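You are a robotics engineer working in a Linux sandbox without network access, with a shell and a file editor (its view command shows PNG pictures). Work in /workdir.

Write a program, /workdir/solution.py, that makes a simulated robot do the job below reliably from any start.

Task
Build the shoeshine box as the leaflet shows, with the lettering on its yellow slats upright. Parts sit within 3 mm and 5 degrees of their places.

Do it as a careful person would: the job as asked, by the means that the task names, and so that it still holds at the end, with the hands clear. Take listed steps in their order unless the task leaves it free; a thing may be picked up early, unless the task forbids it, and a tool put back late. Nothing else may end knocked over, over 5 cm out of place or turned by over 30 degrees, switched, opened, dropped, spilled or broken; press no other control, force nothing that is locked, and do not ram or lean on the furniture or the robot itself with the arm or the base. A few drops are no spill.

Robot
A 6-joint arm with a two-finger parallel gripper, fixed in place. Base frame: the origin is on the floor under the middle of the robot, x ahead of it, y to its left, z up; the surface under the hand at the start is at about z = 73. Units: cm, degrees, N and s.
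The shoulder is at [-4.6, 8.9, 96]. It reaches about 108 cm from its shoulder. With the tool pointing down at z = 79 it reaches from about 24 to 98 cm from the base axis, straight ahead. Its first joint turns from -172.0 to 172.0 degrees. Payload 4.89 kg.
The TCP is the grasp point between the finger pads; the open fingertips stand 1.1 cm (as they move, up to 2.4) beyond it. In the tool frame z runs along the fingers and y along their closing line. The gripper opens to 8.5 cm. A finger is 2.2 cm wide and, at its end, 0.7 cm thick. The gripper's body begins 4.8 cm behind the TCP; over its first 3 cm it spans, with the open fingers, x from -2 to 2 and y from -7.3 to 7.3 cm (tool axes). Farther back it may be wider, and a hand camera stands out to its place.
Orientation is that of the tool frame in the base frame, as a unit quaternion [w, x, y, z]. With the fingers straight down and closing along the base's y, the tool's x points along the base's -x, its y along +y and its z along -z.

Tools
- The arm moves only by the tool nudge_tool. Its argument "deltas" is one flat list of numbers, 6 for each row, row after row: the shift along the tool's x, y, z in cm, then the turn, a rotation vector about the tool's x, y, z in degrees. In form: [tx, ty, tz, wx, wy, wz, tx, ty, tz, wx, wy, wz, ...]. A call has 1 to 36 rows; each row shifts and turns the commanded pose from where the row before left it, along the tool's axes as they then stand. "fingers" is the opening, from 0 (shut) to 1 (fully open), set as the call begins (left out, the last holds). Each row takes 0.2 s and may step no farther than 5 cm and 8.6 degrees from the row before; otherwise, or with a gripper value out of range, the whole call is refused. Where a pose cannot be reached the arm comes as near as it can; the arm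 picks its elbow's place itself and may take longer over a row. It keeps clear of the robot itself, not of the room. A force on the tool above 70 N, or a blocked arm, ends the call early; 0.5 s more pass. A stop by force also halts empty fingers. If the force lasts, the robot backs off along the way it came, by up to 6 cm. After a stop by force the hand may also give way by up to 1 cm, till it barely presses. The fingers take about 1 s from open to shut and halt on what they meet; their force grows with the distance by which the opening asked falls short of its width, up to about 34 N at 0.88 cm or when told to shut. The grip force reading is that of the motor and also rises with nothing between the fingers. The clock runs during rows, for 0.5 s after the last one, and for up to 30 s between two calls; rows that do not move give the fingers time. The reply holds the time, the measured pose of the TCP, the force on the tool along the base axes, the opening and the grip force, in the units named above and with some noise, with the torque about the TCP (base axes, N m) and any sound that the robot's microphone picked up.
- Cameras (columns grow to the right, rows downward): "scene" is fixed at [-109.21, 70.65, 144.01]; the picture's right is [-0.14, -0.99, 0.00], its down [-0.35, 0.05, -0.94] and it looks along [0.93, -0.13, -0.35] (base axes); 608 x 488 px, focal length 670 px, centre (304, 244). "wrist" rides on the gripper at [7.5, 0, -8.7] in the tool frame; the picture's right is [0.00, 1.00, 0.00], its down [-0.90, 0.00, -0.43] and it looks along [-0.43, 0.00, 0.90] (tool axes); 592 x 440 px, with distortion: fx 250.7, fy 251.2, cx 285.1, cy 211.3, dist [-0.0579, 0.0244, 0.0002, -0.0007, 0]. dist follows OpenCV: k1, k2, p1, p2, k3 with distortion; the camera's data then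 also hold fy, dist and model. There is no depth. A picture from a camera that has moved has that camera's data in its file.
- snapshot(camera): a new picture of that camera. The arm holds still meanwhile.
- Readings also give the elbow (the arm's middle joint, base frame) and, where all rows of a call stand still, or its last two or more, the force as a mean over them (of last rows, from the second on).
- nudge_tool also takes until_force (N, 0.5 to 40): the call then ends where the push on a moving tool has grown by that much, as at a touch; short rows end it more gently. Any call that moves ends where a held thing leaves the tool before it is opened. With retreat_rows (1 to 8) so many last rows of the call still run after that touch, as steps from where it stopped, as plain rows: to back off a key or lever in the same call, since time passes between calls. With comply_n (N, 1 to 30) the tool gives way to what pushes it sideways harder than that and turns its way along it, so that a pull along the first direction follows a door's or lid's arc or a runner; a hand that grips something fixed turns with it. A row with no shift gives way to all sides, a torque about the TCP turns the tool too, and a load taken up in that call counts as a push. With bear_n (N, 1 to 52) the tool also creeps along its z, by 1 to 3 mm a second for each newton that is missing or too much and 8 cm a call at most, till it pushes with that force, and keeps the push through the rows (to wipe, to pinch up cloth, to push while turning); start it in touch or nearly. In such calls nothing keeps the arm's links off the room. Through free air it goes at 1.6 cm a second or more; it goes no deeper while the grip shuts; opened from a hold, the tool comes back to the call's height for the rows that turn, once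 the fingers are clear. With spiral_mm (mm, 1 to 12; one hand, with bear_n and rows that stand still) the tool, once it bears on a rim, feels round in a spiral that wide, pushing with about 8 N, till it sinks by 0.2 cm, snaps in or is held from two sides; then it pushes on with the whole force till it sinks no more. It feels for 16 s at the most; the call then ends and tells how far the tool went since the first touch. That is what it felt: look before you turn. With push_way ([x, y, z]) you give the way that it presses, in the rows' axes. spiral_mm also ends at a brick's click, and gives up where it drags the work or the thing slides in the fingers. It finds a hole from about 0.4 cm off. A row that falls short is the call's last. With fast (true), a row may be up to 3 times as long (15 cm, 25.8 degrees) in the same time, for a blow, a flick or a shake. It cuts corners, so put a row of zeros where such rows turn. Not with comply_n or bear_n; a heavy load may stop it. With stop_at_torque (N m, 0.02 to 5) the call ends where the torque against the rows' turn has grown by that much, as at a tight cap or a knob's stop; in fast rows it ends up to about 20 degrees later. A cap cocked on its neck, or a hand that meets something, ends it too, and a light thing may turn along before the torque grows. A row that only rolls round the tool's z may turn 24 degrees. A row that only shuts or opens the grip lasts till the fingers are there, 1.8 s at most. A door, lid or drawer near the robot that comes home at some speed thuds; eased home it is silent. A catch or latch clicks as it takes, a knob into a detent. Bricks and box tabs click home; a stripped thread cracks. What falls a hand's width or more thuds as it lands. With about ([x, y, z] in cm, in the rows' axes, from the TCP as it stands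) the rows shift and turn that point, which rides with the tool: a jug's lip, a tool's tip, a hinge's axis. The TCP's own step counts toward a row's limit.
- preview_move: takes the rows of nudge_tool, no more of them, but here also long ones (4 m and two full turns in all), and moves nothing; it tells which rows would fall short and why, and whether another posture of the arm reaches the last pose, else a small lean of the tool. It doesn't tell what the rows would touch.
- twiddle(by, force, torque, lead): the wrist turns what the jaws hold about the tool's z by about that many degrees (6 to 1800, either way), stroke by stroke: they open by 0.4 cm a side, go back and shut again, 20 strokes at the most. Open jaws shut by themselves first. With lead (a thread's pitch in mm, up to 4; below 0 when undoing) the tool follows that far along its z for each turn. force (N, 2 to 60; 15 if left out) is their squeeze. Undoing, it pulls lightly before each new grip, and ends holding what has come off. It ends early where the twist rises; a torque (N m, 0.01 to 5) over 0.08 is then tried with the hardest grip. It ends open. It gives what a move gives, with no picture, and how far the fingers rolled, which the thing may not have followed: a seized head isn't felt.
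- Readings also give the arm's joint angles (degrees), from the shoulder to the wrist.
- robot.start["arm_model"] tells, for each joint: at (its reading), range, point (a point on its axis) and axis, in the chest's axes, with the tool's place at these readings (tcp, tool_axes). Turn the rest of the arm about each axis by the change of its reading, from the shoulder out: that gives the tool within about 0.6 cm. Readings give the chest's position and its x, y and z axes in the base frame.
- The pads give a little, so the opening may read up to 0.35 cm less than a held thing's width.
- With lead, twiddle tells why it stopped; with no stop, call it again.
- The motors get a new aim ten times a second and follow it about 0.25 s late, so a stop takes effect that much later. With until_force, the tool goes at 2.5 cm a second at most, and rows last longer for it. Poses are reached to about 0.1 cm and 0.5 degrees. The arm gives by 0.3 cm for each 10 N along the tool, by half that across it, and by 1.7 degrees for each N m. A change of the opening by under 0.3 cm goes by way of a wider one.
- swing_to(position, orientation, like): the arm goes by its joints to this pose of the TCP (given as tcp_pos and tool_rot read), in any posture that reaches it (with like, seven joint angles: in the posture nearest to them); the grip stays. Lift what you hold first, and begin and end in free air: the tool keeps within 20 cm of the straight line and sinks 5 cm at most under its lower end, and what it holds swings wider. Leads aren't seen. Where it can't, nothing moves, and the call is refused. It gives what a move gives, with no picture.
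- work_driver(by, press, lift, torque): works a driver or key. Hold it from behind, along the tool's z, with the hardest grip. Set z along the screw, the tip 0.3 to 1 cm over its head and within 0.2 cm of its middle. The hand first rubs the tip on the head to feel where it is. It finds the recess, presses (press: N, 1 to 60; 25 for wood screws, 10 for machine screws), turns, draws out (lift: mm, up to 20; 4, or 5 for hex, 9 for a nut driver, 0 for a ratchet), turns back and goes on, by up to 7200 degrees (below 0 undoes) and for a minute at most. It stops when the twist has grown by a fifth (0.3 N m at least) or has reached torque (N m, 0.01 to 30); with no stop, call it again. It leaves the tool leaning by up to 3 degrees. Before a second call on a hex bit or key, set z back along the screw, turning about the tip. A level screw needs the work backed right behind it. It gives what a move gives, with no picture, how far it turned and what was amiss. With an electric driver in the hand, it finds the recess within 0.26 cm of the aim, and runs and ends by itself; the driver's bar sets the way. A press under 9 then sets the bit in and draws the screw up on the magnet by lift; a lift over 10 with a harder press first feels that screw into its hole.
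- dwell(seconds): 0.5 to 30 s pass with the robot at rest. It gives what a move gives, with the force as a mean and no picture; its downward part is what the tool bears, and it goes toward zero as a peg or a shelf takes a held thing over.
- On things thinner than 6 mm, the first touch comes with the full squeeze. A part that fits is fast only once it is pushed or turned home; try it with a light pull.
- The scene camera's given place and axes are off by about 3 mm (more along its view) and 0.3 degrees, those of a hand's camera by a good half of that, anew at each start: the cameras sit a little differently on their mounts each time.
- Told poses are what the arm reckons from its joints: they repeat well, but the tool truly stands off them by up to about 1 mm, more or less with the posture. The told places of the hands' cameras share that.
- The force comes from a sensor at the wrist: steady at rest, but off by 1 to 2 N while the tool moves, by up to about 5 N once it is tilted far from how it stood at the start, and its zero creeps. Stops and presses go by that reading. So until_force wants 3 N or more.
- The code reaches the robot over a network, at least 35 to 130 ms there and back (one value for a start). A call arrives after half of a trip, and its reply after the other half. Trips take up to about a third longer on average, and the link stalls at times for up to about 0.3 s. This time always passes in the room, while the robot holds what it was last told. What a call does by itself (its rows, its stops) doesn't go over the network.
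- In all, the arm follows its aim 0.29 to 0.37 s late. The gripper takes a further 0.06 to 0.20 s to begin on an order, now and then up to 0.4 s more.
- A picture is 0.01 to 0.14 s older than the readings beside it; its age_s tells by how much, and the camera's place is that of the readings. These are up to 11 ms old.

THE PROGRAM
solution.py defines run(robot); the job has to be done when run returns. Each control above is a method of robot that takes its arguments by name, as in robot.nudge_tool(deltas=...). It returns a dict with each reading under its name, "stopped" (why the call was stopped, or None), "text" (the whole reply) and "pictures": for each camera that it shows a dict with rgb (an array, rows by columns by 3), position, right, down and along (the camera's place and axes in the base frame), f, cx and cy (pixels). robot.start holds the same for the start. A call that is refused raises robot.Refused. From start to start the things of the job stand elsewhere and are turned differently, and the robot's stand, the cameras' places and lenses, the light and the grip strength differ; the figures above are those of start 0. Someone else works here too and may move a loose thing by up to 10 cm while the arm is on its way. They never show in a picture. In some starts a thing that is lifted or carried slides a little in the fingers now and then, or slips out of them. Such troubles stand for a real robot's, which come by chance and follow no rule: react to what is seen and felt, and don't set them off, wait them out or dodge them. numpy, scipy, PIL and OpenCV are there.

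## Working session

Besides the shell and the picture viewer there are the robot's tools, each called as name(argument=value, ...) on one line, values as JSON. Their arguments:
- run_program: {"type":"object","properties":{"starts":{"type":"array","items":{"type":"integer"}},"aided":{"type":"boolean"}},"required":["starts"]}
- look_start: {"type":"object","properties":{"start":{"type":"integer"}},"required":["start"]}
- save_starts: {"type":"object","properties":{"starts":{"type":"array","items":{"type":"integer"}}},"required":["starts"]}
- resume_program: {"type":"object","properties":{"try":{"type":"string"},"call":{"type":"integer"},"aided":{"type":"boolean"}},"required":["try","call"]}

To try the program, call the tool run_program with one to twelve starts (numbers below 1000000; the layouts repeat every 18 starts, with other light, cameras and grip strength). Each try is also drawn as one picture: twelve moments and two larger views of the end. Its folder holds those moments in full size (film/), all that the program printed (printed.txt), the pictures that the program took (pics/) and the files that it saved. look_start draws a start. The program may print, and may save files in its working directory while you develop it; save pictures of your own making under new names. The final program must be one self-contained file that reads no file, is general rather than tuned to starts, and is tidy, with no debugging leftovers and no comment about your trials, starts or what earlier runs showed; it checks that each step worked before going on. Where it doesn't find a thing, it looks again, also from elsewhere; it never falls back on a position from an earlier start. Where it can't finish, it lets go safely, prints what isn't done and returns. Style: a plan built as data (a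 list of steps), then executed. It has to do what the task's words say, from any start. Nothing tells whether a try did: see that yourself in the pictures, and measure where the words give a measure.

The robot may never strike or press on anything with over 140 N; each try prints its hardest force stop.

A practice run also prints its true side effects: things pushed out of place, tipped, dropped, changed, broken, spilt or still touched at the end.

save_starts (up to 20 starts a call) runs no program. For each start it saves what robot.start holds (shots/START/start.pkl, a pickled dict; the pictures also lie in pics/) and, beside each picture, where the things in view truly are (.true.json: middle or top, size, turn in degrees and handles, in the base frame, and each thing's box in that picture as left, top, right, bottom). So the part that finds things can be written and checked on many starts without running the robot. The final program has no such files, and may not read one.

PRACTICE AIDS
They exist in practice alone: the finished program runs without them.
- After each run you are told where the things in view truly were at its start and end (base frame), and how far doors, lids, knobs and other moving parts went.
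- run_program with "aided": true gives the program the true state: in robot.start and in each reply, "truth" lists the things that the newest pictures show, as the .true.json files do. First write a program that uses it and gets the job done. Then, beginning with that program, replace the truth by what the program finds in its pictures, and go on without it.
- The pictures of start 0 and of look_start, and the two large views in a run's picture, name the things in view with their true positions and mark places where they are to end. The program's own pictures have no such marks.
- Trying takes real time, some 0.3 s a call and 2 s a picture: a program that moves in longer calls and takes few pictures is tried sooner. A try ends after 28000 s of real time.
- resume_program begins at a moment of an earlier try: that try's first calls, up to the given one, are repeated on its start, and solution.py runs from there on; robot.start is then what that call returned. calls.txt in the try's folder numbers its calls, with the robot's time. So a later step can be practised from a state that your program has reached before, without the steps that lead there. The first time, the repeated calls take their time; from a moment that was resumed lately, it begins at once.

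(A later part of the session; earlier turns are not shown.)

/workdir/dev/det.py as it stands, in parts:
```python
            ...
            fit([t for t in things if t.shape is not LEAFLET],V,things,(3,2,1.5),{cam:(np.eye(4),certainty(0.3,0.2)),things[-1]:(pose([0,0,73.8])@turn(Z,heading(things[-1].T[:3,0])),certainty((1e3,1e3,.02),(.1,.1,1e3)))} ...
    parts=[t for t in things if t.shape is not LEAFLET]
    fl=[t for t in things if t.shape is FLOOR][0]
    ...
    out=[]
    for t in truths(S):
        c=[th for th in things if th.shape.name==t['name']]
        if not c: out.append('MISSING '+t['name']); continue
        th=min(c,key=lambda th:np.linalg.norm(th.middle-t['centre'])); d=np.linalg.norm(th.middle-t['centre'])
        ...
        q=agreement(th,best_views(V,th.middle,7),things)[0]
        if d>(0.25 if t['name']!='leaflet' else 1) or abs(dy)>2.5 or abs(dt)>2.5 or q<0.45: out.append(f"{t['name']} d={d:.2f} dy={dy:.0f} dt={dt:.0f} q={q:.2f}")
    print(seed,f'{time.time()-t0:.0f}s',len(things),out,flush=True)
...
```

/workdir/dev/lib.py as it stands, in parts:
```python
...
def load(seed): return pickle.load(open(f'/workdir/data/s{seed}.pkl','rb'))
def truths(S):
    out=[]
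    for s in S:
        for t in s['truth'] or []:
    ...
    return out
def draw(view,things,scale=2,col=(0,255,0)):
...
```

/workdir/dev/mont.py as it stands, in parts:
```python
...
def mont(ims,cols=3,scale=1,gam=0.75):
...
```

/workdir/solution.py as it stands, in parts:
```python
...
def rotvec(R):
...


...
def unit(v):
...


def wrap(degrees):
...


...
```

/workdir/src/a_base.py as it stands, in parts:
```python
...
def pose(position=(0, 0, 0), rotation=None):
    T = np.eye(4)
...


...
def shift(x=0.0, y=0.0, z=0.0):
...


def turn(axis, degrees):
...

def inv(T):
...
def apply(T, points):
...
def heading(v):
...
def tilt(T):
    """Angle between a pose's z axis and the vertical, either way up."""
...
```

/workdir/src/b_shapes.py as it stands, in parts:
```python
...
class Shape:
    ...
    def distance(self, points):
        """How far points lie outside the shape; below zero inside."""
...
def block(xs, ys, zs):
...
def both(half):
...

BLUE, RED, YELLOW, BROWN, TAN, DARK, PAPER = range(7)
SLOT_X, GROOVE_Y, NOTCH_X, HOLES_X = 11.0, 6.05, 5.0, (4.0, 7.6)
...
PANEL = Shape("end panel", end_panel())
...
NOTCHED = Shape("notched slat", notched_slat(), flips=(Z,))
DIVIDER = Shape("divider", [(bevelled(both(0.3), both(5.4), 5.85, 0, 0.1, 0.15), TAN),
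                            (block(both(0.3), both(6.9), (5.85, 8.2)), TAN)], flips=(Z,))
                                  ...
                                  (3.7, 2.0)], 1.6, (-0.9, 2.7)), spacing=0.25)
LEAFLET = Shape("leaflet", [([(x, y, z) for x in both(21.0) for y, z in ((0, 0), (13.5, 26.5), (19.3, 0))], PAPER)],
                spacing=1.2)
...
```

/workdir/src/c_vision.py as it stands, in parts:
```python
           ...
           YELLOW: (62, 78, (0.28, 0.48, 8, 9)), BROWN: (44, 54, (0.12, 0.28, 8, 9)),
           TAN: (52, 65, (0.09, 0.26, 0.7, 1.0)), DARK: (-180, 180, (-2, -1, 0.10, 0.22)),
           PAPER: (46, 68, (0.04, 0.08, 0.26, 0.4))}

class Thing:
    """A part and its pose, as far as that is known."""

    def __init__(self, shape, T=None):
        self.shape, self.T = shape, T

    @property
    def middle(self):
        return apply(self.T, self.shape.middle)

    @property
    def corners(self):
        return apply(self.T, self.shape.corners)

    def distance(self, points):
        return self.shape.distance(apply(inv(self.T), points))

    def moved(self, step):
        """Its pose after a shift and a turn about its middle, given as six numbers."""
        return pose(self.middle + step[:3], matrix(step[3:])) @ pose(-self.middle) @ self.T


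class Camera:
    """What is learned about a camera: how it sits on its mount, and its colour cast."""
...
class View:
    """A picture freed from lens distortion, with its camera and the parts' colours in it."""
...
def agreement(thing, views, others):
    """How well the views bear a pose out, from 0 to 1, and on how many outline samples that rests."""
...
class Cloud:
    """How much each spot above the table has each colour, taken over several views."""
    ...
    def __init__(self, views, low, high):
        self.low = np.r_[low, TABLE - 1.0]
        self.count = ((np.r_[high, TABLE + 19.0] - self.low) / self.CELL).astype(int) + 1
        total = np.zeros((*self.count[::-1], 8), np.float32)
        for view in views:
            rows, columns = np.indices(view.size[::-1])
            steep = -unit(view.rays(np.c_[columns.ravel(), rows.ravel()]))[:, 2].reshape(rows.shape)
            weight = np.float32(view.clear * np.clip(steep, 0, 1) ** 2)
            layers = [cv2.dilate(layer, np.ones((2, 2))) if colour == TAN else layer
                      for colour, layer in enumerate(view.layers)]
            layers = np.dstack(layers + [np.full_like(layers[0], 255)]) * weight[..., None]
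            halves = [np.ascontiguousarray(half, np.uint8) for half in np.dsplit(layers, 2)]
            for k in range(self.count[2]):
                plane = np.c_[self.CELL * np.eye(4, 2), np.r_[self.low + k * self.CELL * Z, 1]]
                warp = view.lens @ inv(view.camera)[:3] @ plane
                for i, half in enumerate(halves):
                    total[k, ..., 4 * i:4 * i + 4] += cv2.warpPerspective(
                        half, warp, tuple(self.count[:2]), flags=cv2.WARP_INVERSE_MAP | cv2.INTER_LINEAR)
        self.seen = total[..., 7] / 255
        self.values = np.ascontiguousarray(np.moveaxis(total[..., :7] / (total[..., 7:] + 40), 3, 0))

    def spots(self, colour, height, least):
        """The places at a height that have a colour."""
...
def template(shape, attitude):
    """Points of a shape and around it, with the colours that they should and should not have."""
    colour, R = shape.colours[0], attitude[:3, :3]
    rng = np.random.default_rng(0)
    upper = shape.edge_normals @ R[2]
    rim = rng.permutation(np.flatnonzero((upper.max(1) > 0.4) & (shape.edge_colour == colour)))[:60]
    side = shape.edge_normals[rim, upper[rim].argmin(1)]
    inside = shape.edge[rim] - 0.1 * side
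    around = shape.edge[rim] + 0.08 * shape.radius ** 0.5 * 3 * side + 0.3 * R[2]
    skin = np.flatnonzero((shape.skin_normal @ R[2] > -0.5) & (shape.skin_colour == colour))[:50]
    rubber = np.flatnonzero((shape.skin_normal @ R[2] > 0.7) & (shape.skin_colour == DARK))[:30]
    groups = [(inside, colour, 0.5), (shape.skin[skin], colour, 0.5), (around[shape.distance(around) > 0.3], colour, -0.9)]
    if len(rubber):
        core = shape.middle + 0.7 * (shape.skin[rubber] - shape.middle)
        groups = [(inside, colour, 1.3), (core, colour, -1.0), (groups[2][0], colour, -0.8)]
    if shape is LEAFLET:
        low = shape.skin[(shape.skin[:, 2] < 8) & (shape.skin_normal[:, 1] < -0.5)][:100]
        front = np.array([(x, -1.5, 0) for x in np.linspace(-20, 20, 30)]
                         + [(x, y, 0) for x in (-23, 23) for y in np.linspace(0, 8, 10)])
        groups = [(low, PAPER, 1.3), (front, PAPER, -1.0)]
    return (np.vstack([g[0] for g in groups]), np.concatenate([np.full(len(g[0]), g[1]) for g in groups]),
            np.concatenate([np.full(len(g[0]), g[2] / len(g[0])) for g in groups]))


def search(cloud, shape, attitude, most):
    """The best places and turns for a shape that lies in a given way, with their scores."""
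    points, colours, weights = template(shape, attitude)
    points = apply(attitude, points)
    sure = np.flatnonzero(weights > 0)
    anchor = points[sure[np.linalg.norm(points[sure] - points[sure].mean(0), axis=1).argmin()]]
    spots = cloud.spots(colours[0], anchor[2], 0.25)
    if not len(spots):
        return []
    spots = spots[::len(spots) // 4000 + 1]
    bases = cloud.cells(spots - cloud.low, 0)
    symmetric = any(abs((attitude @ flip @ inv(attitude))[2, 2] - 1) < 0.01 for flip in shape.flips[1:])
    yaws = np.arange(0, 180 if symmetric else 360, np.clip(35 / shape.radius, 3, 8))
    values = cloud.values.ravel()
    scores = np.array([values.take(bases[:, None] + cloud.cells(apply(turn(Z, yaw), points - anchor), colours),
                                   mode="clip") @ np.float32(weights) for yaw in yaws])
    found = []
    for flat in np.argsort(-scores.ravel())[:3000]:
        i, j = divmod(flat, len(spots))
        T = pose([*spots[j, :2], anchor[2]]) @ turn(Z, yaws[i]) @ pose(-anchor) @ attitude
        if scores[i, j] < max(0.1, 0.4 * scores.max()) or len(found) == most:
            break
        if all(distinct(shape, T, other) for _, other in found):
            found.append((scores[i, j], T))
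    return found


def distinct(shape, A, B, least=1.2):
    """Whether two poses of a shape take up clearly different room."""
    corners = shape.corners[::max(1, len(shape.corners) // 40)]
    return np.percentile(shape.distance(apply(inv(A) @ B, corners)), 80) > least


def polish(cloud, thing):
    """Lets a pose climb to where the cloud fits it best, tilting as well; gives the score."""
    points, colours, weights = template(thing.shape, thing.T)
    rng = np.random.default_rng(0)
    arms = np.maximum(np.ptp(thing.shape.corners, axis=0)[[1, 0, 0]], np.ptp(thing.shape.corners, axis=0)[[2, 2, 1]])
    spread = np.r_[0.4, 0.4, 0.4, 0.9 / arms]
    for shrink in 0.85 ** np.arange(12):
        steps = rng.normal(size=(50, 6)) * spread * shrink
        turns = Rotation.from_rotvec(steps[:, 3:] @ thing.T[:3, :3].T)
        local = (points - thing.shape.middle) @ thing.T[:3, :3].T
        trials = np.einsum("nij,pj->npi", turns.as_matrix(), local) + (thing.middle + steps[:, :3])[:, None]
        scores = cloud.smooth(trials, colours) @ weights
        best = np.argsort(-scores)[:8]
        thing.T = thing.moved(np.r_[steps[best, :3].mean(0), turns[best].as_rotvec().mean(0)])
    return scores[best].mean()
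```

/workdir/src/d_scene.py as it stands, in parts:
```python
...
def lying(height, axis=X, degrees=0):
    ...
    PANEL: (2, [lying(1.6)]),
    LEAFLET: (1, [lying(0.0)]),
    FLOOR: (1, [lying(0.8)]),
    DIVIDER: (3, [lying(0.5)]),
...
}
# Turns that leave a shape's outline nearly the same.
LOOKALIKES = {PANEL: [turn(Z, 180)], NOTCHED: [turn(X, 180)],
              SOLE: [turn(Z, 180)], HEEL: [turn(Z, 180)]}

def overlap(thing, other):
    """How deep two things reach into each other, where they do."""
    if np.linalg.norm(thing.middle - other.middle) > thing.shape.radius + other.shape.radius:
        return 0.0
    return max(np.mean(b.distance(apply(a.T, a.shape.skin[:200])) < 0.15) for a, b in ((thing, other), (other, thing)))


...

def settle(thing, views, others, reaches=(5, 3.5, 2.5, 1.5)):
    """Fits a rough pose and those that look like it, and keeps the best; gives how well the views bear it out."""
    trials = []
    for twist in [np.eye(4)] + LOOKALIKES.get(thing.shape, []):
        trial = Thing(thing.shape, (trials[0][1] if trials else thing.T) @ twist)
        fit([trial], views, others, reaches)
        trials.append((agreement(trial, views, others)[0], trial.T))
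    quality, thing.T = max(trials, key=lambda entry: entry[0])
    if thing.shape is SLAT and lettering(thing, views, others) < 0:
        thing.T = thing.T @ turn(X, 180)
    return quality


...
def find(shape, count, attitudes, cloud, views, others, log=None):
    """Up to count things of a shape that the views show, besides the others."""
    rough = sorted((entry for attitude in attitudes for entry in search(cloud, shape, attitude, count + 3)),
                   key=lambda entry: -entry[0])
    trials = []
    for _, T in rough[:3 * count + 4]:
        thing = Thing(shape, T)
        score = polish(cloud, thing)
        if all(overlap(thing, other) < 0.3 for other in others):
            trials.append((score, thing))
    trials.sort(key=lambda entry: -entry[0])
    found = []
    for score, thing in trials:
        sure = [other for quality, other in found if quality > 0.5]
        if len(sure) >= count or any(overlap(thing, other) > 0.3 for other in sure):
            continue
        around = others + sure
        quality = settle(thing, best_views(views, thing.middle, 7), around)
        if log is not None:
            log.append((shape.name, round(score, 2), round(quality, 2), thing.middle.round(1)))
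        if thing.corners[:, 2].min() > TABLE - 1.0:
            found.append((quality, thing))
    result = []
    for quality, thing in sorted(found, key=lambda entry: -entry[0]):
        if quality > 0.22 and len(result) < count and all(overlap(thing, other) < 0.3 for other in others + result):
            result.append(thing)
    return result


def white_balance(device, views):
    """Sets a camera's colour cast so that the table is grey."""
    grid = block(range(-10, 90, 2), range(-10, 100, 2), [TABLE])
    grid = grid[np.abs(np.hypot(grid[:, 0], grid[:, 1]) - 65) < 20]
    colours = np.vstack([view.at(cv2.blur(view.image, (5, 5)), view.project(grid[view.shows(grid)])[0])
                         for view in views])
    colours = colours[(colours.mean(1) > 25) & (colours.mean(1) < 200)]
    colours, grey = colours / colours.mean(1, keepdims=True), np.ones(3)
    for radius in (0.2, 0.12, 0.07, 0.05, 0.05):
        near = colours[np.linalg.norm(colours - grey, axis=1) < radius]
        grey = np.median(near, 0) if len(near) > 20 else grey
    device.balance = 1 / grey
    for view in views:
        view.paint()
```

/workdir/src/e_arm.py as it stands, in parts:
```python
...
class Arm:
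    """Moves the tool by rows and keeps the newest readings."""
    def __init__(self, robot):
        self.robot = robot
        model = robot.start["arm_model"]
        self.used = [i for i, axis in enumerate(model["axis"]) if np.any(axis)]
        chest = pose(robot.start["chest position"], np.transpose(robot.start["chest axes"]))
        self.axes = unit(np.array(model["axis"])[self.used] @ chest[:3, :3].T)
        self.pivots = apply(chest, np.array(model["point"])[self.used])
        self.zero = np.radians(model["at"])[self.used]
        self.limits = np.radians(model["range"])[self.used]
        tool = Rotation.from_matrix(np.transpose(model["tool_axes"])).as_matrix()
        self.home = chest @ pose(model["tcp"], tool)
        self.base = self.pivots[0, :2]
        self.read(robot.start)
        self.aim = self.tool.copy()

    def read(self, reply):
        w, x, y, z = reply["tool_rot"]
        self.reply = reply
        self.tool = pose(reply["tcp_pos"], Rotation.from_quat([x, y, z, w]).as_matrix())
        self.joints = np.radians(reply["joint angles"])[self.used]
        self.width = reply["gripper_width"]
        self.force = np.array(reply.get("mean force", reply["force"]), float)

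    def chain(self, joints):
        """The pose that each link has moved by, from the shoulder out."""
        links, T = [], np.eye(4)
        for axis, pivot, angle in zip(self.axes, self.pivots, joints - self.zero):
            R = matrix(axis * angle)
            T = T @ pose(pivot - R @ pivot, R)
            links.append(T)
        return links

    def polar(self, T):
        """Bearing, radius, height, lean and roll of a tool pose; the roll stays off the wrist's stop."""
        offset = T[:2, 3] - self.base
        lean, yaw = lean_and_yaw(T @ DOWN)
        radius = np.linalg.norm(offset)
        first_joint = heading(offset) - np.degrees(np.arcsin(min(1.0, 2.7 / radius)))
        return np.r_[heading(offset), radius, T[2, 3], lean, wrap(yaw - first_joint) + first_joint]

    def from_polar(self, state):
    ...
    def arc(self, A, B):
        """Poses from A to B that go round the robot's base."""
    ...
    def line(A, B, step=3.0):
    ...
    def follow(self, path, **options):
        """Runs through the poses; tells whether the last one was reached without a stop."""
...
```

```bash
cd /workdir; python3 - <<'E'
s=open('src/c_vision.py').read()
old=s[s.index("        front = np.array([(x, -1.5, 0)"):s.index("    return (np.vstack([g[0]")]
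s=s.replace(old,'''        groups = [(low, PAPER, 1.5), (block(np.linspace(-20, 20, 30), [-1.5], [0]), PAPER, -1.0)]
        groups += [(block([x], np.linspace(0.5, 6, 10), [0]), PAPER, -0.7) for x in (-23, 23)]
''')
open('src/c_vision.py','w').write(s)
E
cat > dev/t4.py <<'E'
exec(open('/workdir/dev/lib.py').read())
seed=int(sys.argv[1]); S=load(seed); cam=Camera()
V=[View(s['pic'],cam,s['tool'],8.5) for s in S if s['tag']=='survey']
white_balance(cam,V)
cl=Cloud(V,(-30,-15),(105,110))
for sc,T in search(cl,DIVIDER,lying(.5),8):
    th=Thing(DIVIDER,T); m=th.middle; s2=polish(cl,th); print(round(sc,2),m,heading(T[:3,0]),round(s2,2),th.middle,tilt(th.T))
print([t['centre'] for t in truths(S) if t['name']=='divider'])
ims=[]
for c,h in ((TAN,81.5),(TAN,80),(YELLOW,81.5),(PAPER,74),(PAPER,77),(TAN,76)):
    ims.append(cv2.cvtColor(np.uint8(255*cl.values[c,int((h-72)*2)]),cv2.COLOR_GRAY2BGR)[::-1])
cv2.imwrite('v/a.png',mont(ims,3,2,1))
E
python3 dev/t4.py 26
```

```text
0.63 [68.79  34.214 77.6  ] 135.0878274623854 0.63 [68.816 34.412 77.084] 1.966971201712497
0.55 [67.79  33.214 77.6  ] 135.0878274623854 0.61 [68.355 34.017 77.117] 2.0959240043993823
0.47 [71.29  36.714 77.6  ] 135.0878274623854 0.54 [70.334 35.966 77.088] 3.701334671177133
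0.43 [72.29  37.714 77.6  ] 135.0878274623854 0.46 [71.442 37.194 77.208] 3.9708586869931497
0.39 [61.79  27.714 77.6  ] 135.0878274623854 0.41 [61.858 27.916 77.046] 3.7487665672231723
0.39 [64.29  30.214 77.6  ] 135.0878274623854 0.43 [64.392 30.445 77.004] 4.837005872225103
0.37 [70.29  35.214 77.6  ] 135.0878274623854 0.61 [69.264 34.891 77.035] 2.616609832715069
0.37 [64.79  37.214 77.6  ] 135.0878274623854 0.44 [65.123 37.705 77.173] 4.7880268696465285
[[61.8, 41.0, 77.6], [65.2, 37.6, 77.6], [68.6, 34.2, 77.6]]
```

View /workdir/v/a.png

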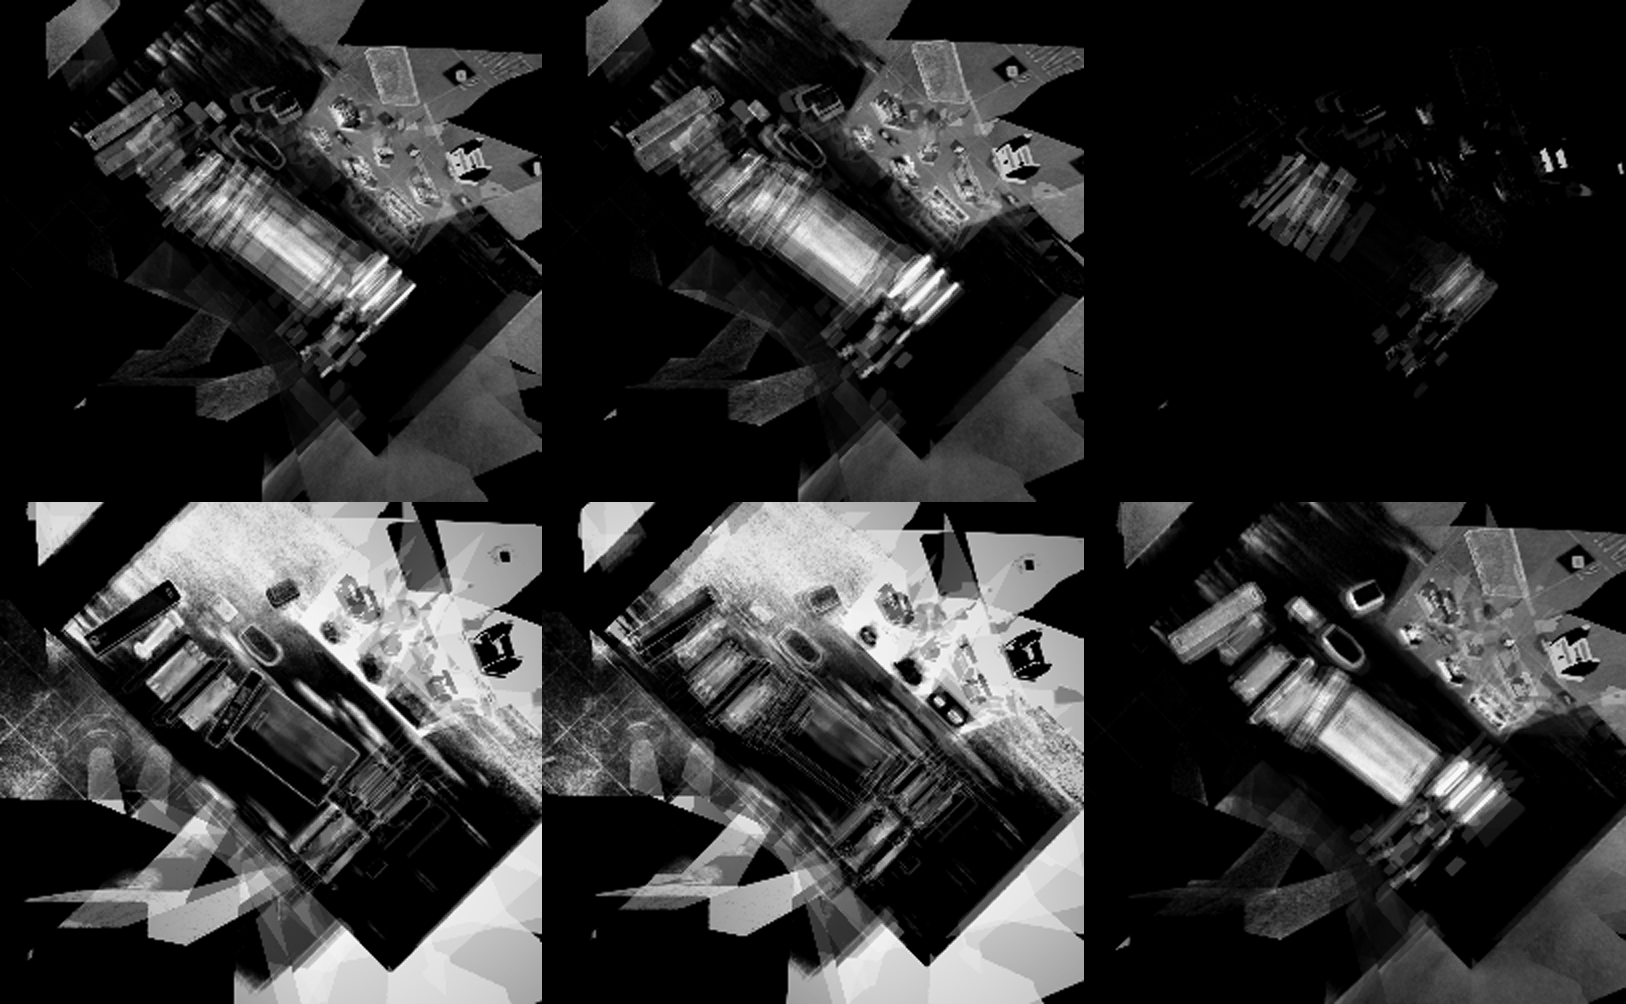

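```bash
cd /workdir; python3 - <<'E'
s=open('src/b_shapes.py').read()
s=s.replace("BLUE, RED, YELLOW, BROWN, TAN, DARK, PAPER = range(7)","BLUE, RED, YELLOW, BROWN, TAN, PAPER, DARK = range(7)")
open('src/b_shapes.py','w').write(s)
s=open('src/c_vision.py').read()
s=s.replace('''DARK: (-180, 180, (-2, -1, 0.10, 0.22)),
           PAPER: (46, 68, (0.04, 0.08, 0.26, 0.4))}''','''PAPER: (46, 68, (0.02, 0.15, 0.28, 0.42)),
           DARK: (-180, 180, (-2, -1, 0.12, 0.24))}
EDGE = DARK  # where the colours are stacked for a search, edges take the place of grey''')
s=s.replace('''    @property
    def camera(self):''','''    def edges(self):
        """How near each pixel is to a clear edge, from 0 to 255."""
        smooth = np.log(cv2.GaussianBlur(self.image, (0, 0), 0.8).clip(0) + 15)
        slope = np.hypot(cv2.Sobel(smooth, -1, 1, 0), cv2.Sobel(smooth, -1, 0, 1)).max(2)
        return cv2.blur(cv2.dilate(np.uint8(np.interp(slope, (0.15, 0.6), (0, 255))), np.ones((2, 2))), (2, 2), anchor=(0, 0))

    @property
    def camera(self):''')
s=s.replace('''            layers = [cv2.dilate(layer, np.ones((2, 2))) if colour == TAN else layer
                      for colour, layer in enumerate(view.layers)]
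            layers = np.dstack(layers + [np.full_like(layers[0], 255)]) * weight[..., None]
''','''            layers = np.dstack(view.layers[:EDGE] + [view.edges(), np.full_like(view.clear, 255)]) * weight[..., None]
''')
a=s.index("    groups = [(inside, colour, 0.5)"); b=s.index("    return (np.vstack([g[0]")
s=s[:a]+'''    around = around[shape.distance(around) > 0.3]
    groups = [(inside, colour, 0.4), (shape.skin[skin], colour, 0.4), (around, colour, -0.6),
              (shape.edge[rim], EDGE, 0.5), (around + 0.5 * R[2], EDGE, -0.3)]
    if len(rubber):
        core = shape.middle + 0.7 * (shape.skin[rubber] - shape.middle)
        groups = [(inside, colour, 1.0), (core, colour, -0.8), (around, colour, -0.5), (shape.edge[rim], EDGE, 0.5)]
    if shape is LEAFLET:
        sheet = shape.skin[(shape.skin[:, 2] < 8) & (shape.skin_normal[:, 1] < -0.5)][:80]
        foot = block(np.linspace(-20, 20, 30), [0], [0])
        groups = [(sheet, PAPER, 0.6), (foot - 1.5 * Y, PAPER, -0.4), (foot, EDGE, 0.4)]
        for x in both(21):
            side = np.linspace((x, 0, 0), (x, 8.1, 15.9), 16)
            groups += [(side, EDGE, 0.4), (side[:6] * (1.08, 1, 0), PAPER, -0.2)]
'''+s[b:]
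s=s.replace('''        if all(distinct(shape, T, other) for _, other in found):
            found.append((scores[i, j], T))
''','''        middle = apply(T, shape.middle)
        if all(shape.distance([apply(inv(other), middle)])[0] > 0.8 for _, other in found):
            found.append((scores[i, j], T))
''')
a=s.index("def distinct("); b=s.index("def polish(")
s=s[:a]+s[b:]
s=s.replace("    sure = np.flatnonzero(weights > 0)\n","    sure = np.flatnonzero((weights > 0) & (colours != EDGE))\n")
s=s.replace("[:3000]","[:6000]")
open('src/c_vision.py','w').write(s)
E
(python3 dev/det.py 4 18 19 20 21 23 24 25 26 > /tmp/a.txt &  python3 dev/det.py 27 28 29 30 31 32 33 34 35 > /tmp/b.txt; wait); cat /tmp/a.txt /tmp/b.txt
```

```text
4 8s 14 ['notched slat d=0.76 dy=1 dt=104 q=0.52', 'leaflet d=8.88 dy=0 dt=2 q=0.31']
18 8s 14 ['MISSING white tray', 'leaflet d=85.04 dy=87 dt=1 q=0.30']
19 8s 13 ['MISSING leaflet']
20 8s 13 ['sole tread d=0.21 dy=-0 dt=3 q=0.67', 'MISSING leaflet']
21 9s 13 ['MISSING leaflet']
23 8s 13 ['MISSING white tray', 'MISSING leaflet']
24 8s 14 ['divider d=1.54 dy=0 dt=1 q=0.52', 'leaflet d=95.43 dy=84 dt=0 q=0.50', 'MISSING white tray']
25 8s 14 ['leaflet d=6.94 dy=-1 dt=1 q=0.43']
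26 8s 14 ['divider d=1.50 dy=-0 dt=2 q=0.47', 'leaflet d=6.74 dy=0 dt=0 q=0.44']
27 9s 13 ['yellow slat d=0.16 dy=1 dt=4 q=0.88', 'sole tread d=0.17 dy=-0 dt=4 q=0.63', 'MISSING leaflet']
28 8s 14 ['heel tread d=0.11 dy=1 dt=4 q=0.82', 'leaflet d=0.78 dy=0 dt=3 q=0.64', 'MISSING white tray']
29 7s 14 ['leaflet d=97.00 dy=92 dt=1 q=0.22', 'MISSING white tray']
30 8s 13 ['sole tread d=0.25 dy=-0 dt=4 q=0.75', 'MISSING leaflet']
31 9s 13 ['MISSING leaflet']
32 8s 13 ['MISSING leaflet']
33 8s 13 ['sole tread d=0.10 dy=1 dt=3 q=0.76', 'MISSING leaflet']
34 8s 13 ['heel tread d=0.08 dy=-0 dt=3 q=0.81', 'MISSING leaflet']
35 8s 14 ['leaflet d=9.31 dy=-1 dt=1 q=0.31']
```

```bash
cd /workdir; cat > dev/t4.py <<'E'
exec(open('/workdir/dev/lib.py').read())
ims=[]
for seed in map(int,sys.argv[1:]):
  S=load(seed); cam=Camera()
  V=[View(s['pic'],cam,s['tool'],8.5) for s in S if s['tag']=='survey']
  white_balance(cam,V)
  cl=Cloud(V,(-30,-15),(105,110))
  L=[t for t in truths(S) if t['name']=='leaflet'][0]
  T=pose(L['centre'])@turn(Z,L['yaw'])@pose(-LEAFLET.middle)
  p,c,w=template(LEAFLET,lying(0)); val=cl.smooth(apply(T,p),c)
  print(seed,L['centre'],L['yaw'],val@w,[round(float(val[a:b].mean()),2) for a,b in zip([0,80,110,140,156,162,178],[80,110,140,156,162,178,184])])
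  for sc,T2 in search(cl,LEAFLET,lying(0),4): print('  ',round(sc,2),apply(T2,LEAFLET.middle),heading(T2[:3,0]))
  ims.append(draw(V[7],[Thing(LEAFLET,T)],1)); ims.append(draw(V[5],[Thing(LEAFLET,T)],1))
  ims.append(cv2.resize(cv2.cvtColor(np.uint8(255*cl.values[EDGE,2]),cv2.COLOR_GRAY2BGR)[::-1],None,fx=1.8,fy=1.8))
cv2.imwrite('v/a.png',mont(ims,3,1,1))
E
python3 dev/t4.py 4 19 21
```

```text
4 [59.6, 61.2, 86.3] -45.0 1.0308381833340075 [0.47, 0.01, 0.84, 0.64, 0.05, 0.62, 0.37]
   0.79 [54.192 67.097 86.25 ] -45.000000000000014
   0.78 [20.743 47.374 86.25 ] 162.0
   0.76 [24.609 56.469 86.25 ] -9.000000000000014
   0.76 [83.403 20.692 86.25 ] 45.0
19 [66.7, 60.3, 86.3] -57.0 1.0214375390345711 [0.44, 0.13, 0.83, 0.69, 0.16, 0.67, 0.18]
   0.82 [ 1.662 62.893 86.25 ] 153.0
   0.79 [10.488 71.589 86.25 ] -63.000000000000014
   0.78 [42.119 45.24  86.25 ] 165.0
   0.78 [55.36  49.021 86.25 ] 93.0
21 [76.2, 77.3, 86.3] -45.0 1.1027231211748163 [0.55, 0.01, 0.88, 0.68, 0.36, 0.69, 0.28]
   0.77 [25.627 80.802 86.25 ] -57.00000000000003
   0.73 [14.176 69.575 86.25 ] 144.0
   0.71 [50.979 65.86  86.25 ] -177.00000000000003
   0.7 [35.083 54.612 86.25 ] 138.0
```

View /workdir/v/a.png

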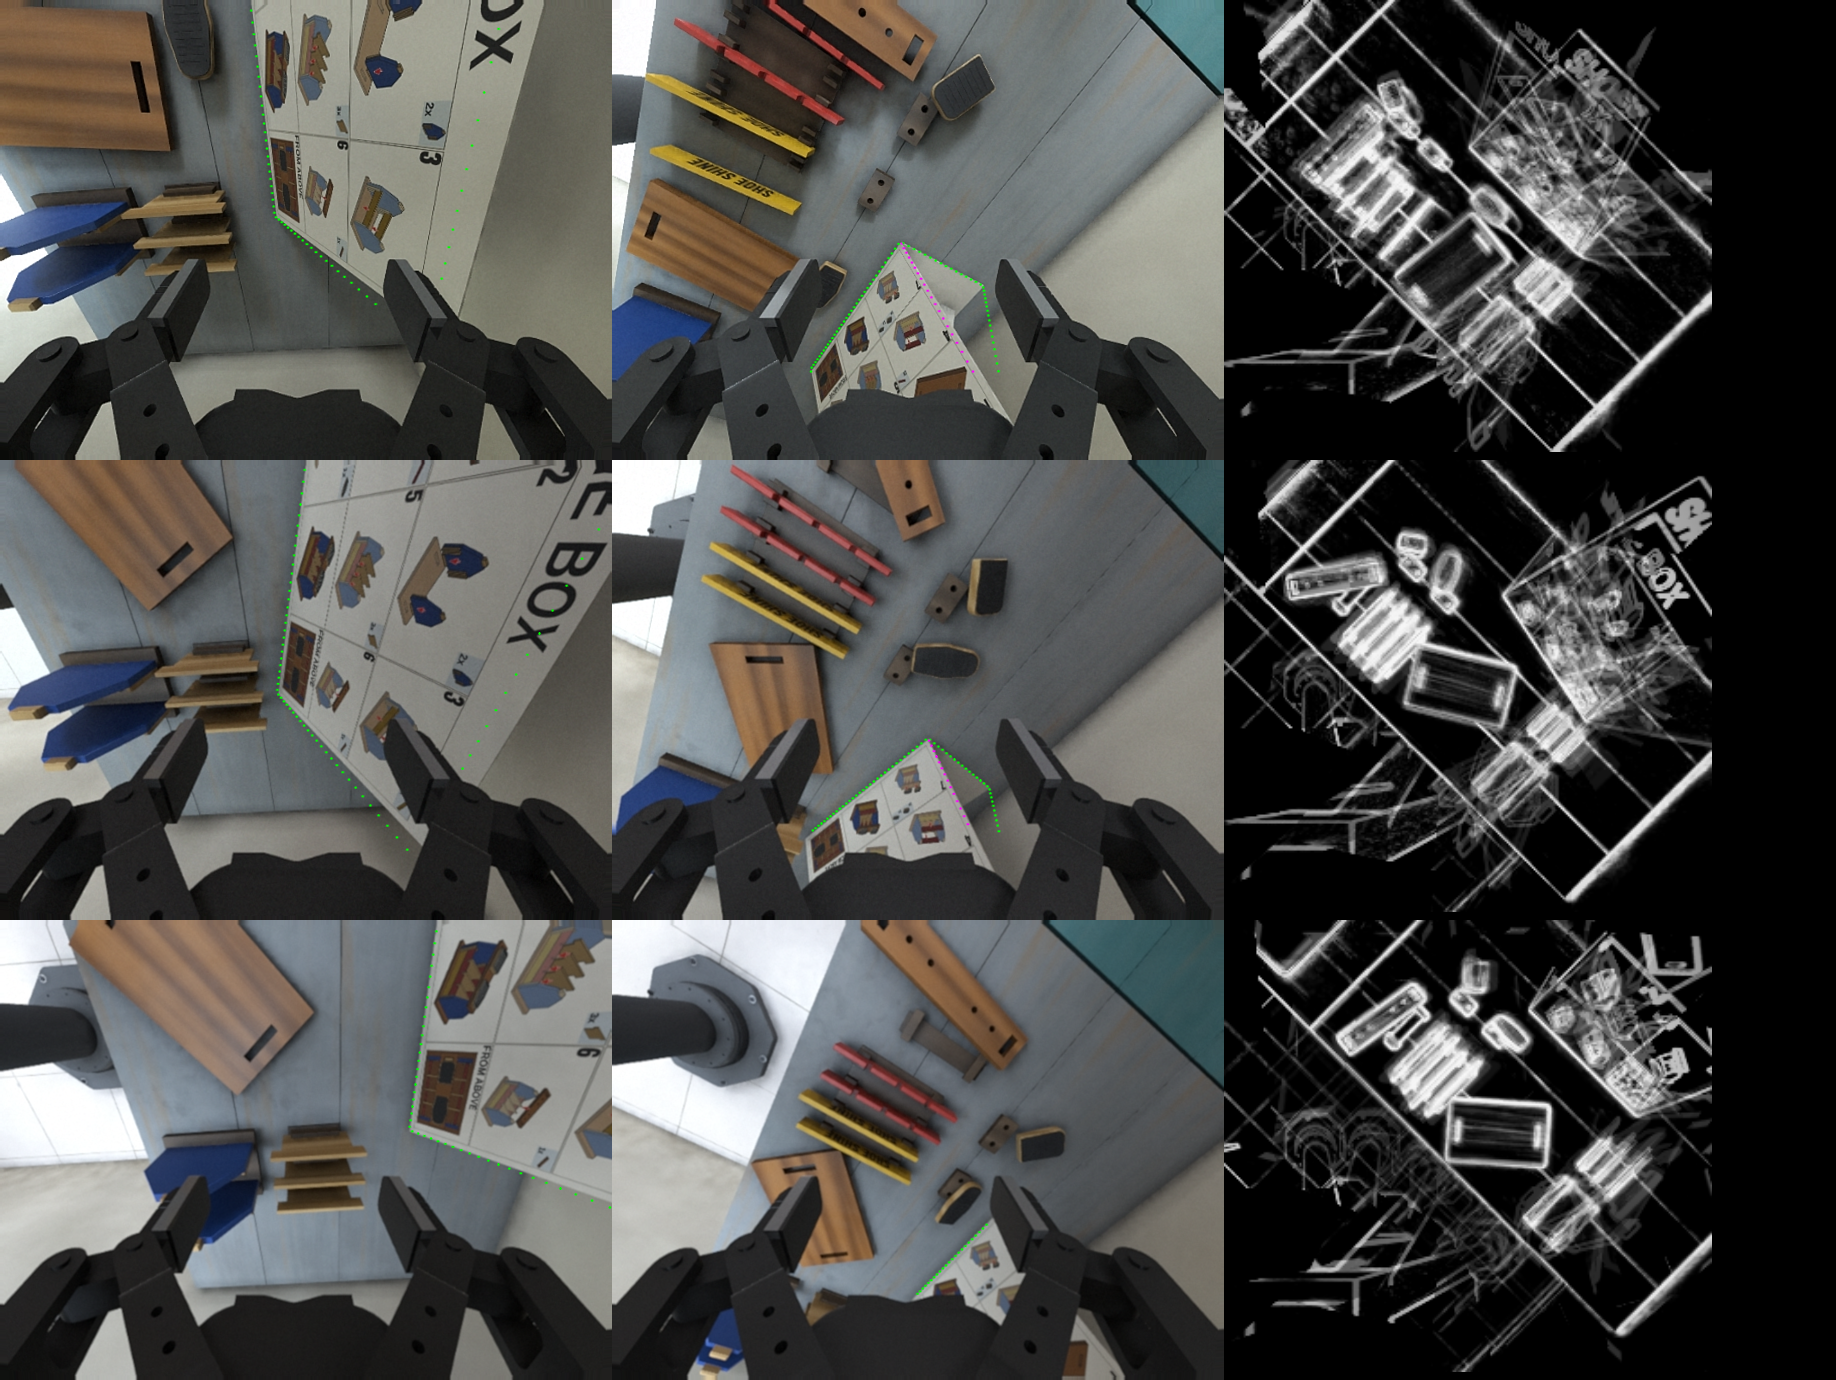

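```bash
cd /workdir; python3 - <<'E'
s=open('src/b_shapes.py').read()
s=s.replace("(13.5, 26.5)","(12.3, 26.5)")
open('src/b_shapes.py','w').write(s)
s=open('src/c_vision.py').read()
s=s.replace("groups = [(sheet, PAPER, 0.6), (foot - 1.5 * Y, PAPER, -0.4), (foot, EDGE, 0.4)]","groups = [(foot, EDGE, 0.4), (sheet, PAPER, 0.9), (foot - 1.5 * Y, PAPER, -0.4), (foot - 1.5 * Y, EDGE, -0.3)]")
s=s.replace("(x, 8.1, 15.9)","(x, 7.4, 15.9)")
s=s.replace("    sure = np.flatnonzero((weights > 0) & (colours != EDGE))\n","    sure = np.flatnonzero((weights > 0) & (colours == colours[0]))\n")
s=s.replace("spots = spots[::len(spots) // 4000 + 1]\n    ","")
s=s.replace("np.clip(35 / shape.radius, 3, 8)","np.clip(35 / shape.radius, 2, 8)")
open('src/c_vision.py','w').write(s)
s=open('src/d_scene.py').read()
s=s.replace('''LOOKALIKES = {PANEL: [turn(Z, 180)], NOTCHED: [turn(X, 180)],''','''LOOKALIKES = {PANEL: [turn(Z, 180)], NOTCHED: [turn(X, 180)], DIVIDER: [shift(y=1.5), shift(y=-1.5)],''')
s=s.replace("# Turns that","# Moves that")
open('src/d_scene.py','w').write(s)
s=open('dev/det.py').read()
s=s.replace("    for t in truths(S):\n","    for t in truths(S):\n        if t['name']=='white tray': continue\n").replace("abs(dt)>2.5","abs(dt)>4.5")
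open('dev/det.py','w').write(s)
E
cat > dev/detall.sh <<'E'
cd /workdir; (python3 dev/det.py 4 18 19 20 21 23 24 25 26 > /tmp/a.txt &  python3 dev/det.py 27 28 29 30 31 32 33 34 35 > /tmp/b.txt; wait); cat /tmp/a.txt /tmp/b.txt
E
sh dev/detall.sh; python3 dev/det.py -v 4 | grep notch
```

```text
4 14s 13 ['notched slat d=0.76 dy=1 dt=104 q=0.52', 'MISSING leaflet']
18 12s 14 ['leaflet d=1.07 dy=-0 dt=4 q=0.32']
19 12s 14 ['leaflet d=61.73 dy=-78 dt=0 q=0.51']
20 13s 13 ['MISSING leaflet']
21 14s 14 ['leaflet d=79.84 dy=-88 dt=2 q=0.16']
23 14s 13 ['MISSING leaflet']
24 15s 14 []
25 9s 13 ['MISSING leaflet']
26 10s 14 ['leaflet d=23.04 dy=65 dt=4 q=0.38']
27 13s 14 ['leaflet d=77.81 dy=-82 dt=5 q=0.11']
28 10s 13 ['MISSING leaflet']
29 12s 13 ['MISSING leaflet']
30 11s 14 ['sole tread d=0.25 dy=-0 dt=4 q=0.75', 'leaflet d=66.53 dy=-79 dt=0 q=0.41']
31 17s 14 []
32 13s 13 ['MISSING leaflet']
33 15s 14 []
34 11s 14 []
35 10s 14 ['heel tread d=0.19 dy=0 dt=10 q=0.70', 'leaflet d=70.32 dy=-89 dt=10 q=0.33']
4 10s 13 ['notched slat d=0.76 dy=1 dt=104 q=0.52', 'MISSING leaflet']
    notched slat 0.74 0.89 [ 9.  58.7 75.3]
    notched slat 0.69 0.55 [ 5.5 66.3 75.1]
```

```bash
cd /workdir; cat > dev/t4.py <<'E'
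exec(open('/workdir/dev/lib.py').read())
for seed in map(int,sys.argv[1:]):
  S=load(seed); cam=Camera()
  V=[View(s['pic'],cam,s['tool'],8.5) for s in S if s['tag']=='survey']
  white_balance(cam,V)
  cl=Cloud(V,(-30,-15),(105,110))
  L=[t for t in truths(S) if t['name']=='leaflet'][0]
  T=pose(L['centre'])@turn(Z,L['yaw'])@pose(-LEAFLET.middle)
  p,c,w=template(LEAFLET,lying(0)); val=cl.smooth(apply(T,p),c)
  print(seed,L['centre'],L['yaw'],round(val@w,2),[(round(float(sc),2),int(np.linalg.norm(apply(T2,LEAFLET.middle)-L['centre']))) for sc,T2 in search(cl,LEAFLET,lying(0),4)])
E
python3 dev/t4.py 4 19 20 21 23 25 26 27
```

```text
4 [59.6, 61.2, 86.3] -45.0 1.04 [(1.13, 0), (0.85, 35), (0.84, 66), (0.8, 48)]
19 [66.7, 60.3, 86.3] -57.0 1.01 [(1.14, 0), (1.01, 61), (0.87, 28), (0.81, 44)]
20 [73.8, 71.6, 86.3] -48.0 1.0 [(1.2, 0), (0.96, 37), (0.8, 18), (0.79, 29)]
21 [76.2, 77.3, 86.3] -45.0 1.15 [(1.23, 0), (0.79, 34), (0.78, 79), (0.78, 51)]
23 [70.6, 71.4, 86.3] -46.0 1.05 [(1.23, 0), (0.83, 19), (0.8, 84), (0.8, 28)]
25 [67.1, 63.3, 86.3] -36.0 1.15 [(1.23, 0), (0.95, 42), (0.86, 64), (0.86, 17)]
26 [66.5, 73.0, 86.3] -44.0 1.0 [(1.09, 0), (1.0, 73), (0.96, 33), (0.87, 24)]
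27 [65.8, 78.2, 86.3] -54.0 0.98 [(1.03, 0), (0.86, 77), (0.82, 37), (0.79, 57)]
```

```bash
cd /workdir; python3 - <<'E'
s=open('src/d_scene.py').read()
s=s.replace("    LEAFLET: (1, [lying(0.0)]),\n","")
a=s.index("LOOKALIKES = "); b=s.index("def overlap")
s=s[:a]+'''ROCKING = [turn(Z, 180)] + [turn(axis, degrees) for axis in (X, Y) for degrees in both(10)]
LOOKALIKES = {PANEL: [turn(Z, 180)], NOTCHED: [turn(X, 180)], DIVIDER: [shift(y=1.5), shift(y=-1.5)],
              SOLE: ROCKING, HEEL: ROCKING}


'''+s[b:]
a=s.index("def settle("); b=s.index("    if thing.shape is SLAT and")
s=s[:a]+'''def settle(thing, views, others, reaches=(5, 3.5, 2.5, 1.5)):
    """Fits a rough pose and those that look like it, and keeps the best; gives how well the views bear it out."""
    quality = -1.0
    for twist in [np.eye(4)] + LOOKALIKES.get(thing.shape, []):
        trial = Thing(thing.shape, thing.T @ twist)
        fit([trial], views, others, reaches)
        value = agreement(trial, views, others)[0]
        if value > quality:
            quality, thing.T = value, trial.T
        if quality < 0.15:
            break
'''+s[b:]
a=s.index("    trials = []\n    for _, T in rough"); b=s.index("        around = others + sure")
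s=s[:a]+'''    trials = []
    for score, T in rough[:3 * count + 4]:
        thing = Thing(shape, T)
        trials += [(score, Thing(shape, T)), (polish(cloud, thing), thing)]
    found = []
    for score, thing in sorted(trials, key=lambda entry: -entry[0]):
        sure = [other for quality, other in found if quality > 0.7]
        if len(sure) >= count or any(overlap(thing, other) > 0.3 for other in sure + others):
            continue
'''+s[b:]
s=s.replace('''def white_balance(''','''def find_leaflet(cloud, parts):
    """The leaflet, which faces the parts and stands clear of them."""
    middles = np.array([part.middle for part in parts])
    for _, T in search(cloud, LEAFLET, lying(0.0), 12):
        leaflet = Thing(LEAFLET, T)
        if leaflet.distance(middles).min() > 0 and apply(inv(T), middles)[:, 1].mean() < -5:
            return leaflet


def white_balance(''')
open('src/d_scene.py','w').write(s)
s=open('dev/det.py').read()
s=s.replace("    parts=[t","    things.append(find_leaflet(cl,things))\n    parts=[t").replace("or q<0.45","or (q<0.5 and t['name']!='leaflet')")
open('dev/det.py','w').write(s)
E
sh dev/detall.sh
```

```text
4 17s 14 []
18 15s 14 []
19 19s 14 []
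20 24s 14 []
21 16s 14 []
23 21s 14 []
24 20s 14 []
25 25s 14 []
26 17s 14 []
27 24s 14 []
28 17s 14 []
29 17s 14 []
30 14s 14 ['sole tread d=0.25 dy=-0 dt=4 q=0.75']
31 33s 14 []
32 28s 14 []
33 18s 14 []
34 16s 14 []
35 19s 14 ['heel tread d=0.19 dy=0 dt=10 q=0.71']
```

```bash
cd /workdir; python3 - <<'E'
s=open('src/e_arm.py').read()
s=s.replace('''        self.read(robot.start)
        self.aim = self.tool.copy()
''','''        self.balls = self.link_balls()
        self.read(robot.start)
        self.aim = self.tool.copy()
''')
s=s.replace('''        self.force = np.array(reply.get("mean force", reply["force"]), float)
''','''        self.force = np.array(reply.get("mean force", reply["force"]), float)
        self.torque = np.array(reply["ft_torque"], float)

    def link_balls(self):
        """Balls that fill the arm's links, as (link, middle, radius)."""
        _, shoulder, elbow, first, second, flange = self.pivots
        third = second + self.axes[4] * ((flange - second) @ self.axes[4])
        side = self.axes[1] * ((shoulder - elbow) @ self.axes[1])
        rods = [(1, shoulder, elbow + side, 6.0), (2, elbow, first, 4.6), (2, first - 3 * unit(second - first), second, 4.4),
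                (4, second - 3 * unit(third - second), third, 4.4), (4, third - 3 * unit(flange - third), flange, 4.2)]
        return [(link, np.linspace(a, b, int(np.linalg.norm(b - a) / 4) + 2), radius) for link, a, b, radius in rods]
''')
s=s.replace('''    def polar(self, T):''','''    def solve(self, T):
        """The joint angles that put the tool at a pose in the arm's usual posture, or None."""
        state, start = self.polar(T), self.polar(self.home)
        swing = np.radians(state[0] - start[0])
        joints = self.zero + [swing, 0, 0, 0, 0, swing - np.radians(state[6] - start[6])]
        for _ in range(14):
            links = np.array(self.chain(joints))
            reached = links[-1] @ self.home
            miss = np.r_[T[:3, 3] - reached[:3, 3], 30 * cv2.Rodrigues(T[:3, :3] @ reached[:3, :3].T)[0].ravel()]
            if np.abs(miss).max() < 0.05:
                joints[5] = np.radians(wrap(np.degrees(joints[5])))
                spare = np.minimum(joints - self.limits[:, 0], self.limits[:, 1] - joints)
                return joints if (spare > np.radians([3, 3, 14, 3, 3, 4])).all() else None
            axes = np.einsum("nij,nj->ni", links[:, :3, :3], self.axes)
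            pivots = np.einsum("nij,nj->ni", links[:, :3, :3], self.pivots) + links[:, :3, 3]
            rates = np.c_[np.cross(axes, reached[:3, 3] - pivots), 30 * axes].T
            step = np.linalg.solve(rates.T @ rates + 0.5 * np.eye(6), rates.T @ miss)
            joints = joints + step / max(1.0, np.abs(step).max() / 0.5)
        return None

    def body(self, joints):
        """The middles and radii of the balls that fill the arm."""
        links = self.chain(joints)
        return (np.vstack([apply(links[link], middles) for link, middles, _ in self.balls]),
                np.concatenate([np.full(len(middles), radius) for _, middles, radius in self.balls]))

    def polar(self, T):''')
open('src/e_arm.py','w').write(s)
E
cat > /tmp/prev.py <<'E'

def run(robot):
    a=Arm(robot); out=[]
    import pickle
    a.follow(a.arc(a.aim,a.from_polar([45,55,100,0,0,0,45])))
    for z in (76,90,104):
      for r in (22,26,30,34,38):
        for yaw in (0,90,160,-90):
          for lean in ((0,0,0),):
            T=a.from_polar([45,r,z,*lean,45+yaw]); rows=[]; cur=a.aim
            for P in a.line(cur,T,12):
                st=inv(cur)@P; rows+=[*st[:3,3],*np.degrees(rotvec(st))]; cur=P
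            rep=robot.preview_move(deltas=[float(v) for v in rows])
            q=a.solve(T)
            out.append((z,r,yaw,None if q is None else np.degrees(q).round().tolist(),rep['text'],{k:v for k,v in rep.items() if k not in('text','pictures')}))
    pickle.dump(out,open('out.pkl','wb'))
E
cat src/*.py /tmp/prev.py > solution.py
```

```text
(no output)
```

run_program(starts=[4])

```text
start 4: the program ran to its end; ended at 5 s after 61 calls; force stops 0; side effects: none; picture: runs/009_start4/film.png
truly, at the start (base frame, cm): floor board middle [33.1, 36.0, 73.8], turned 39.0 degrees; end panel middle [42.9, 20.4, 81.4], turned -45.0 degrees; end panel middle [48.2, 15.1, 81.4], turned -45.0 degrees; yellow slat middle [20.4, 46.7, 74.7], turned 49.0 degrees; notched slat middle [8.9, 58.7, 75.2], turned 45.0 degrees; yellow slat middle [12.4, 52.5, 75.2], turned 49.0 degrees; notched slat middle [5.9, 65.8, 74.7], turned 43.0 degrees; divider middle [54.7, 33.9, 77.6], turned -45.0 degrees; divider middle [58.1, 30.5, 77.6], turned -45.0 degrees; divider middle [61.5, 27.2, 77.6], turned -45.0 degrees; top board middle [2.6, 69.8, 75.1], turned 45.0 degrees; sole tread middle [43.3, 52.7, 74.2], turned -46.0 degrees; heel tread middle [16.1, 82.9, 74.6], turned 111.0 degrees; leaflet middle [59.6, 61.2, 86.3], turned -45.0 degrees
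truly, at the end (base frame, cm): floor board middle [33.1, 36.0, 73.8], turned 39.0 degrees; end panel middle [42.9, 20.4, 81.4], turned -45.0 degrees; end panel middle [48.2, 15.1, 81.4], turned -45.0 degrees; yellow slat middle [20.4, 46.7, 74.7], turned 49.0 degrees; notched slat middle [8.9, 58.7, 75.2], turned 45.0 degrees; yellow slat middle [12.4, 52.5, 75.2], turned 49.0 degrees; notched slat middle [5.9, 65.8, 74.7], turned 43.0 degrees; divider middle [54.7, 33.9, 77.6], turned -45.0 degrees; divider middle [58.1, 30.5, 77.6], turned -45.0 degrees; divider middle [61.5, 27.2, 77.6], turned -45.0 degrees; top board middle [2.6, 69.8, 75.1], turned 45.0 degrees; sole tread middle [43.3, 52.7, 74.2], turned -46.0 degrees; heel tread middle [16.1, 82.9, 74.6], turned 111.0 degrees; leaflet middle [59.6, 61.2, 86.3], turned -45.0 degrees
```

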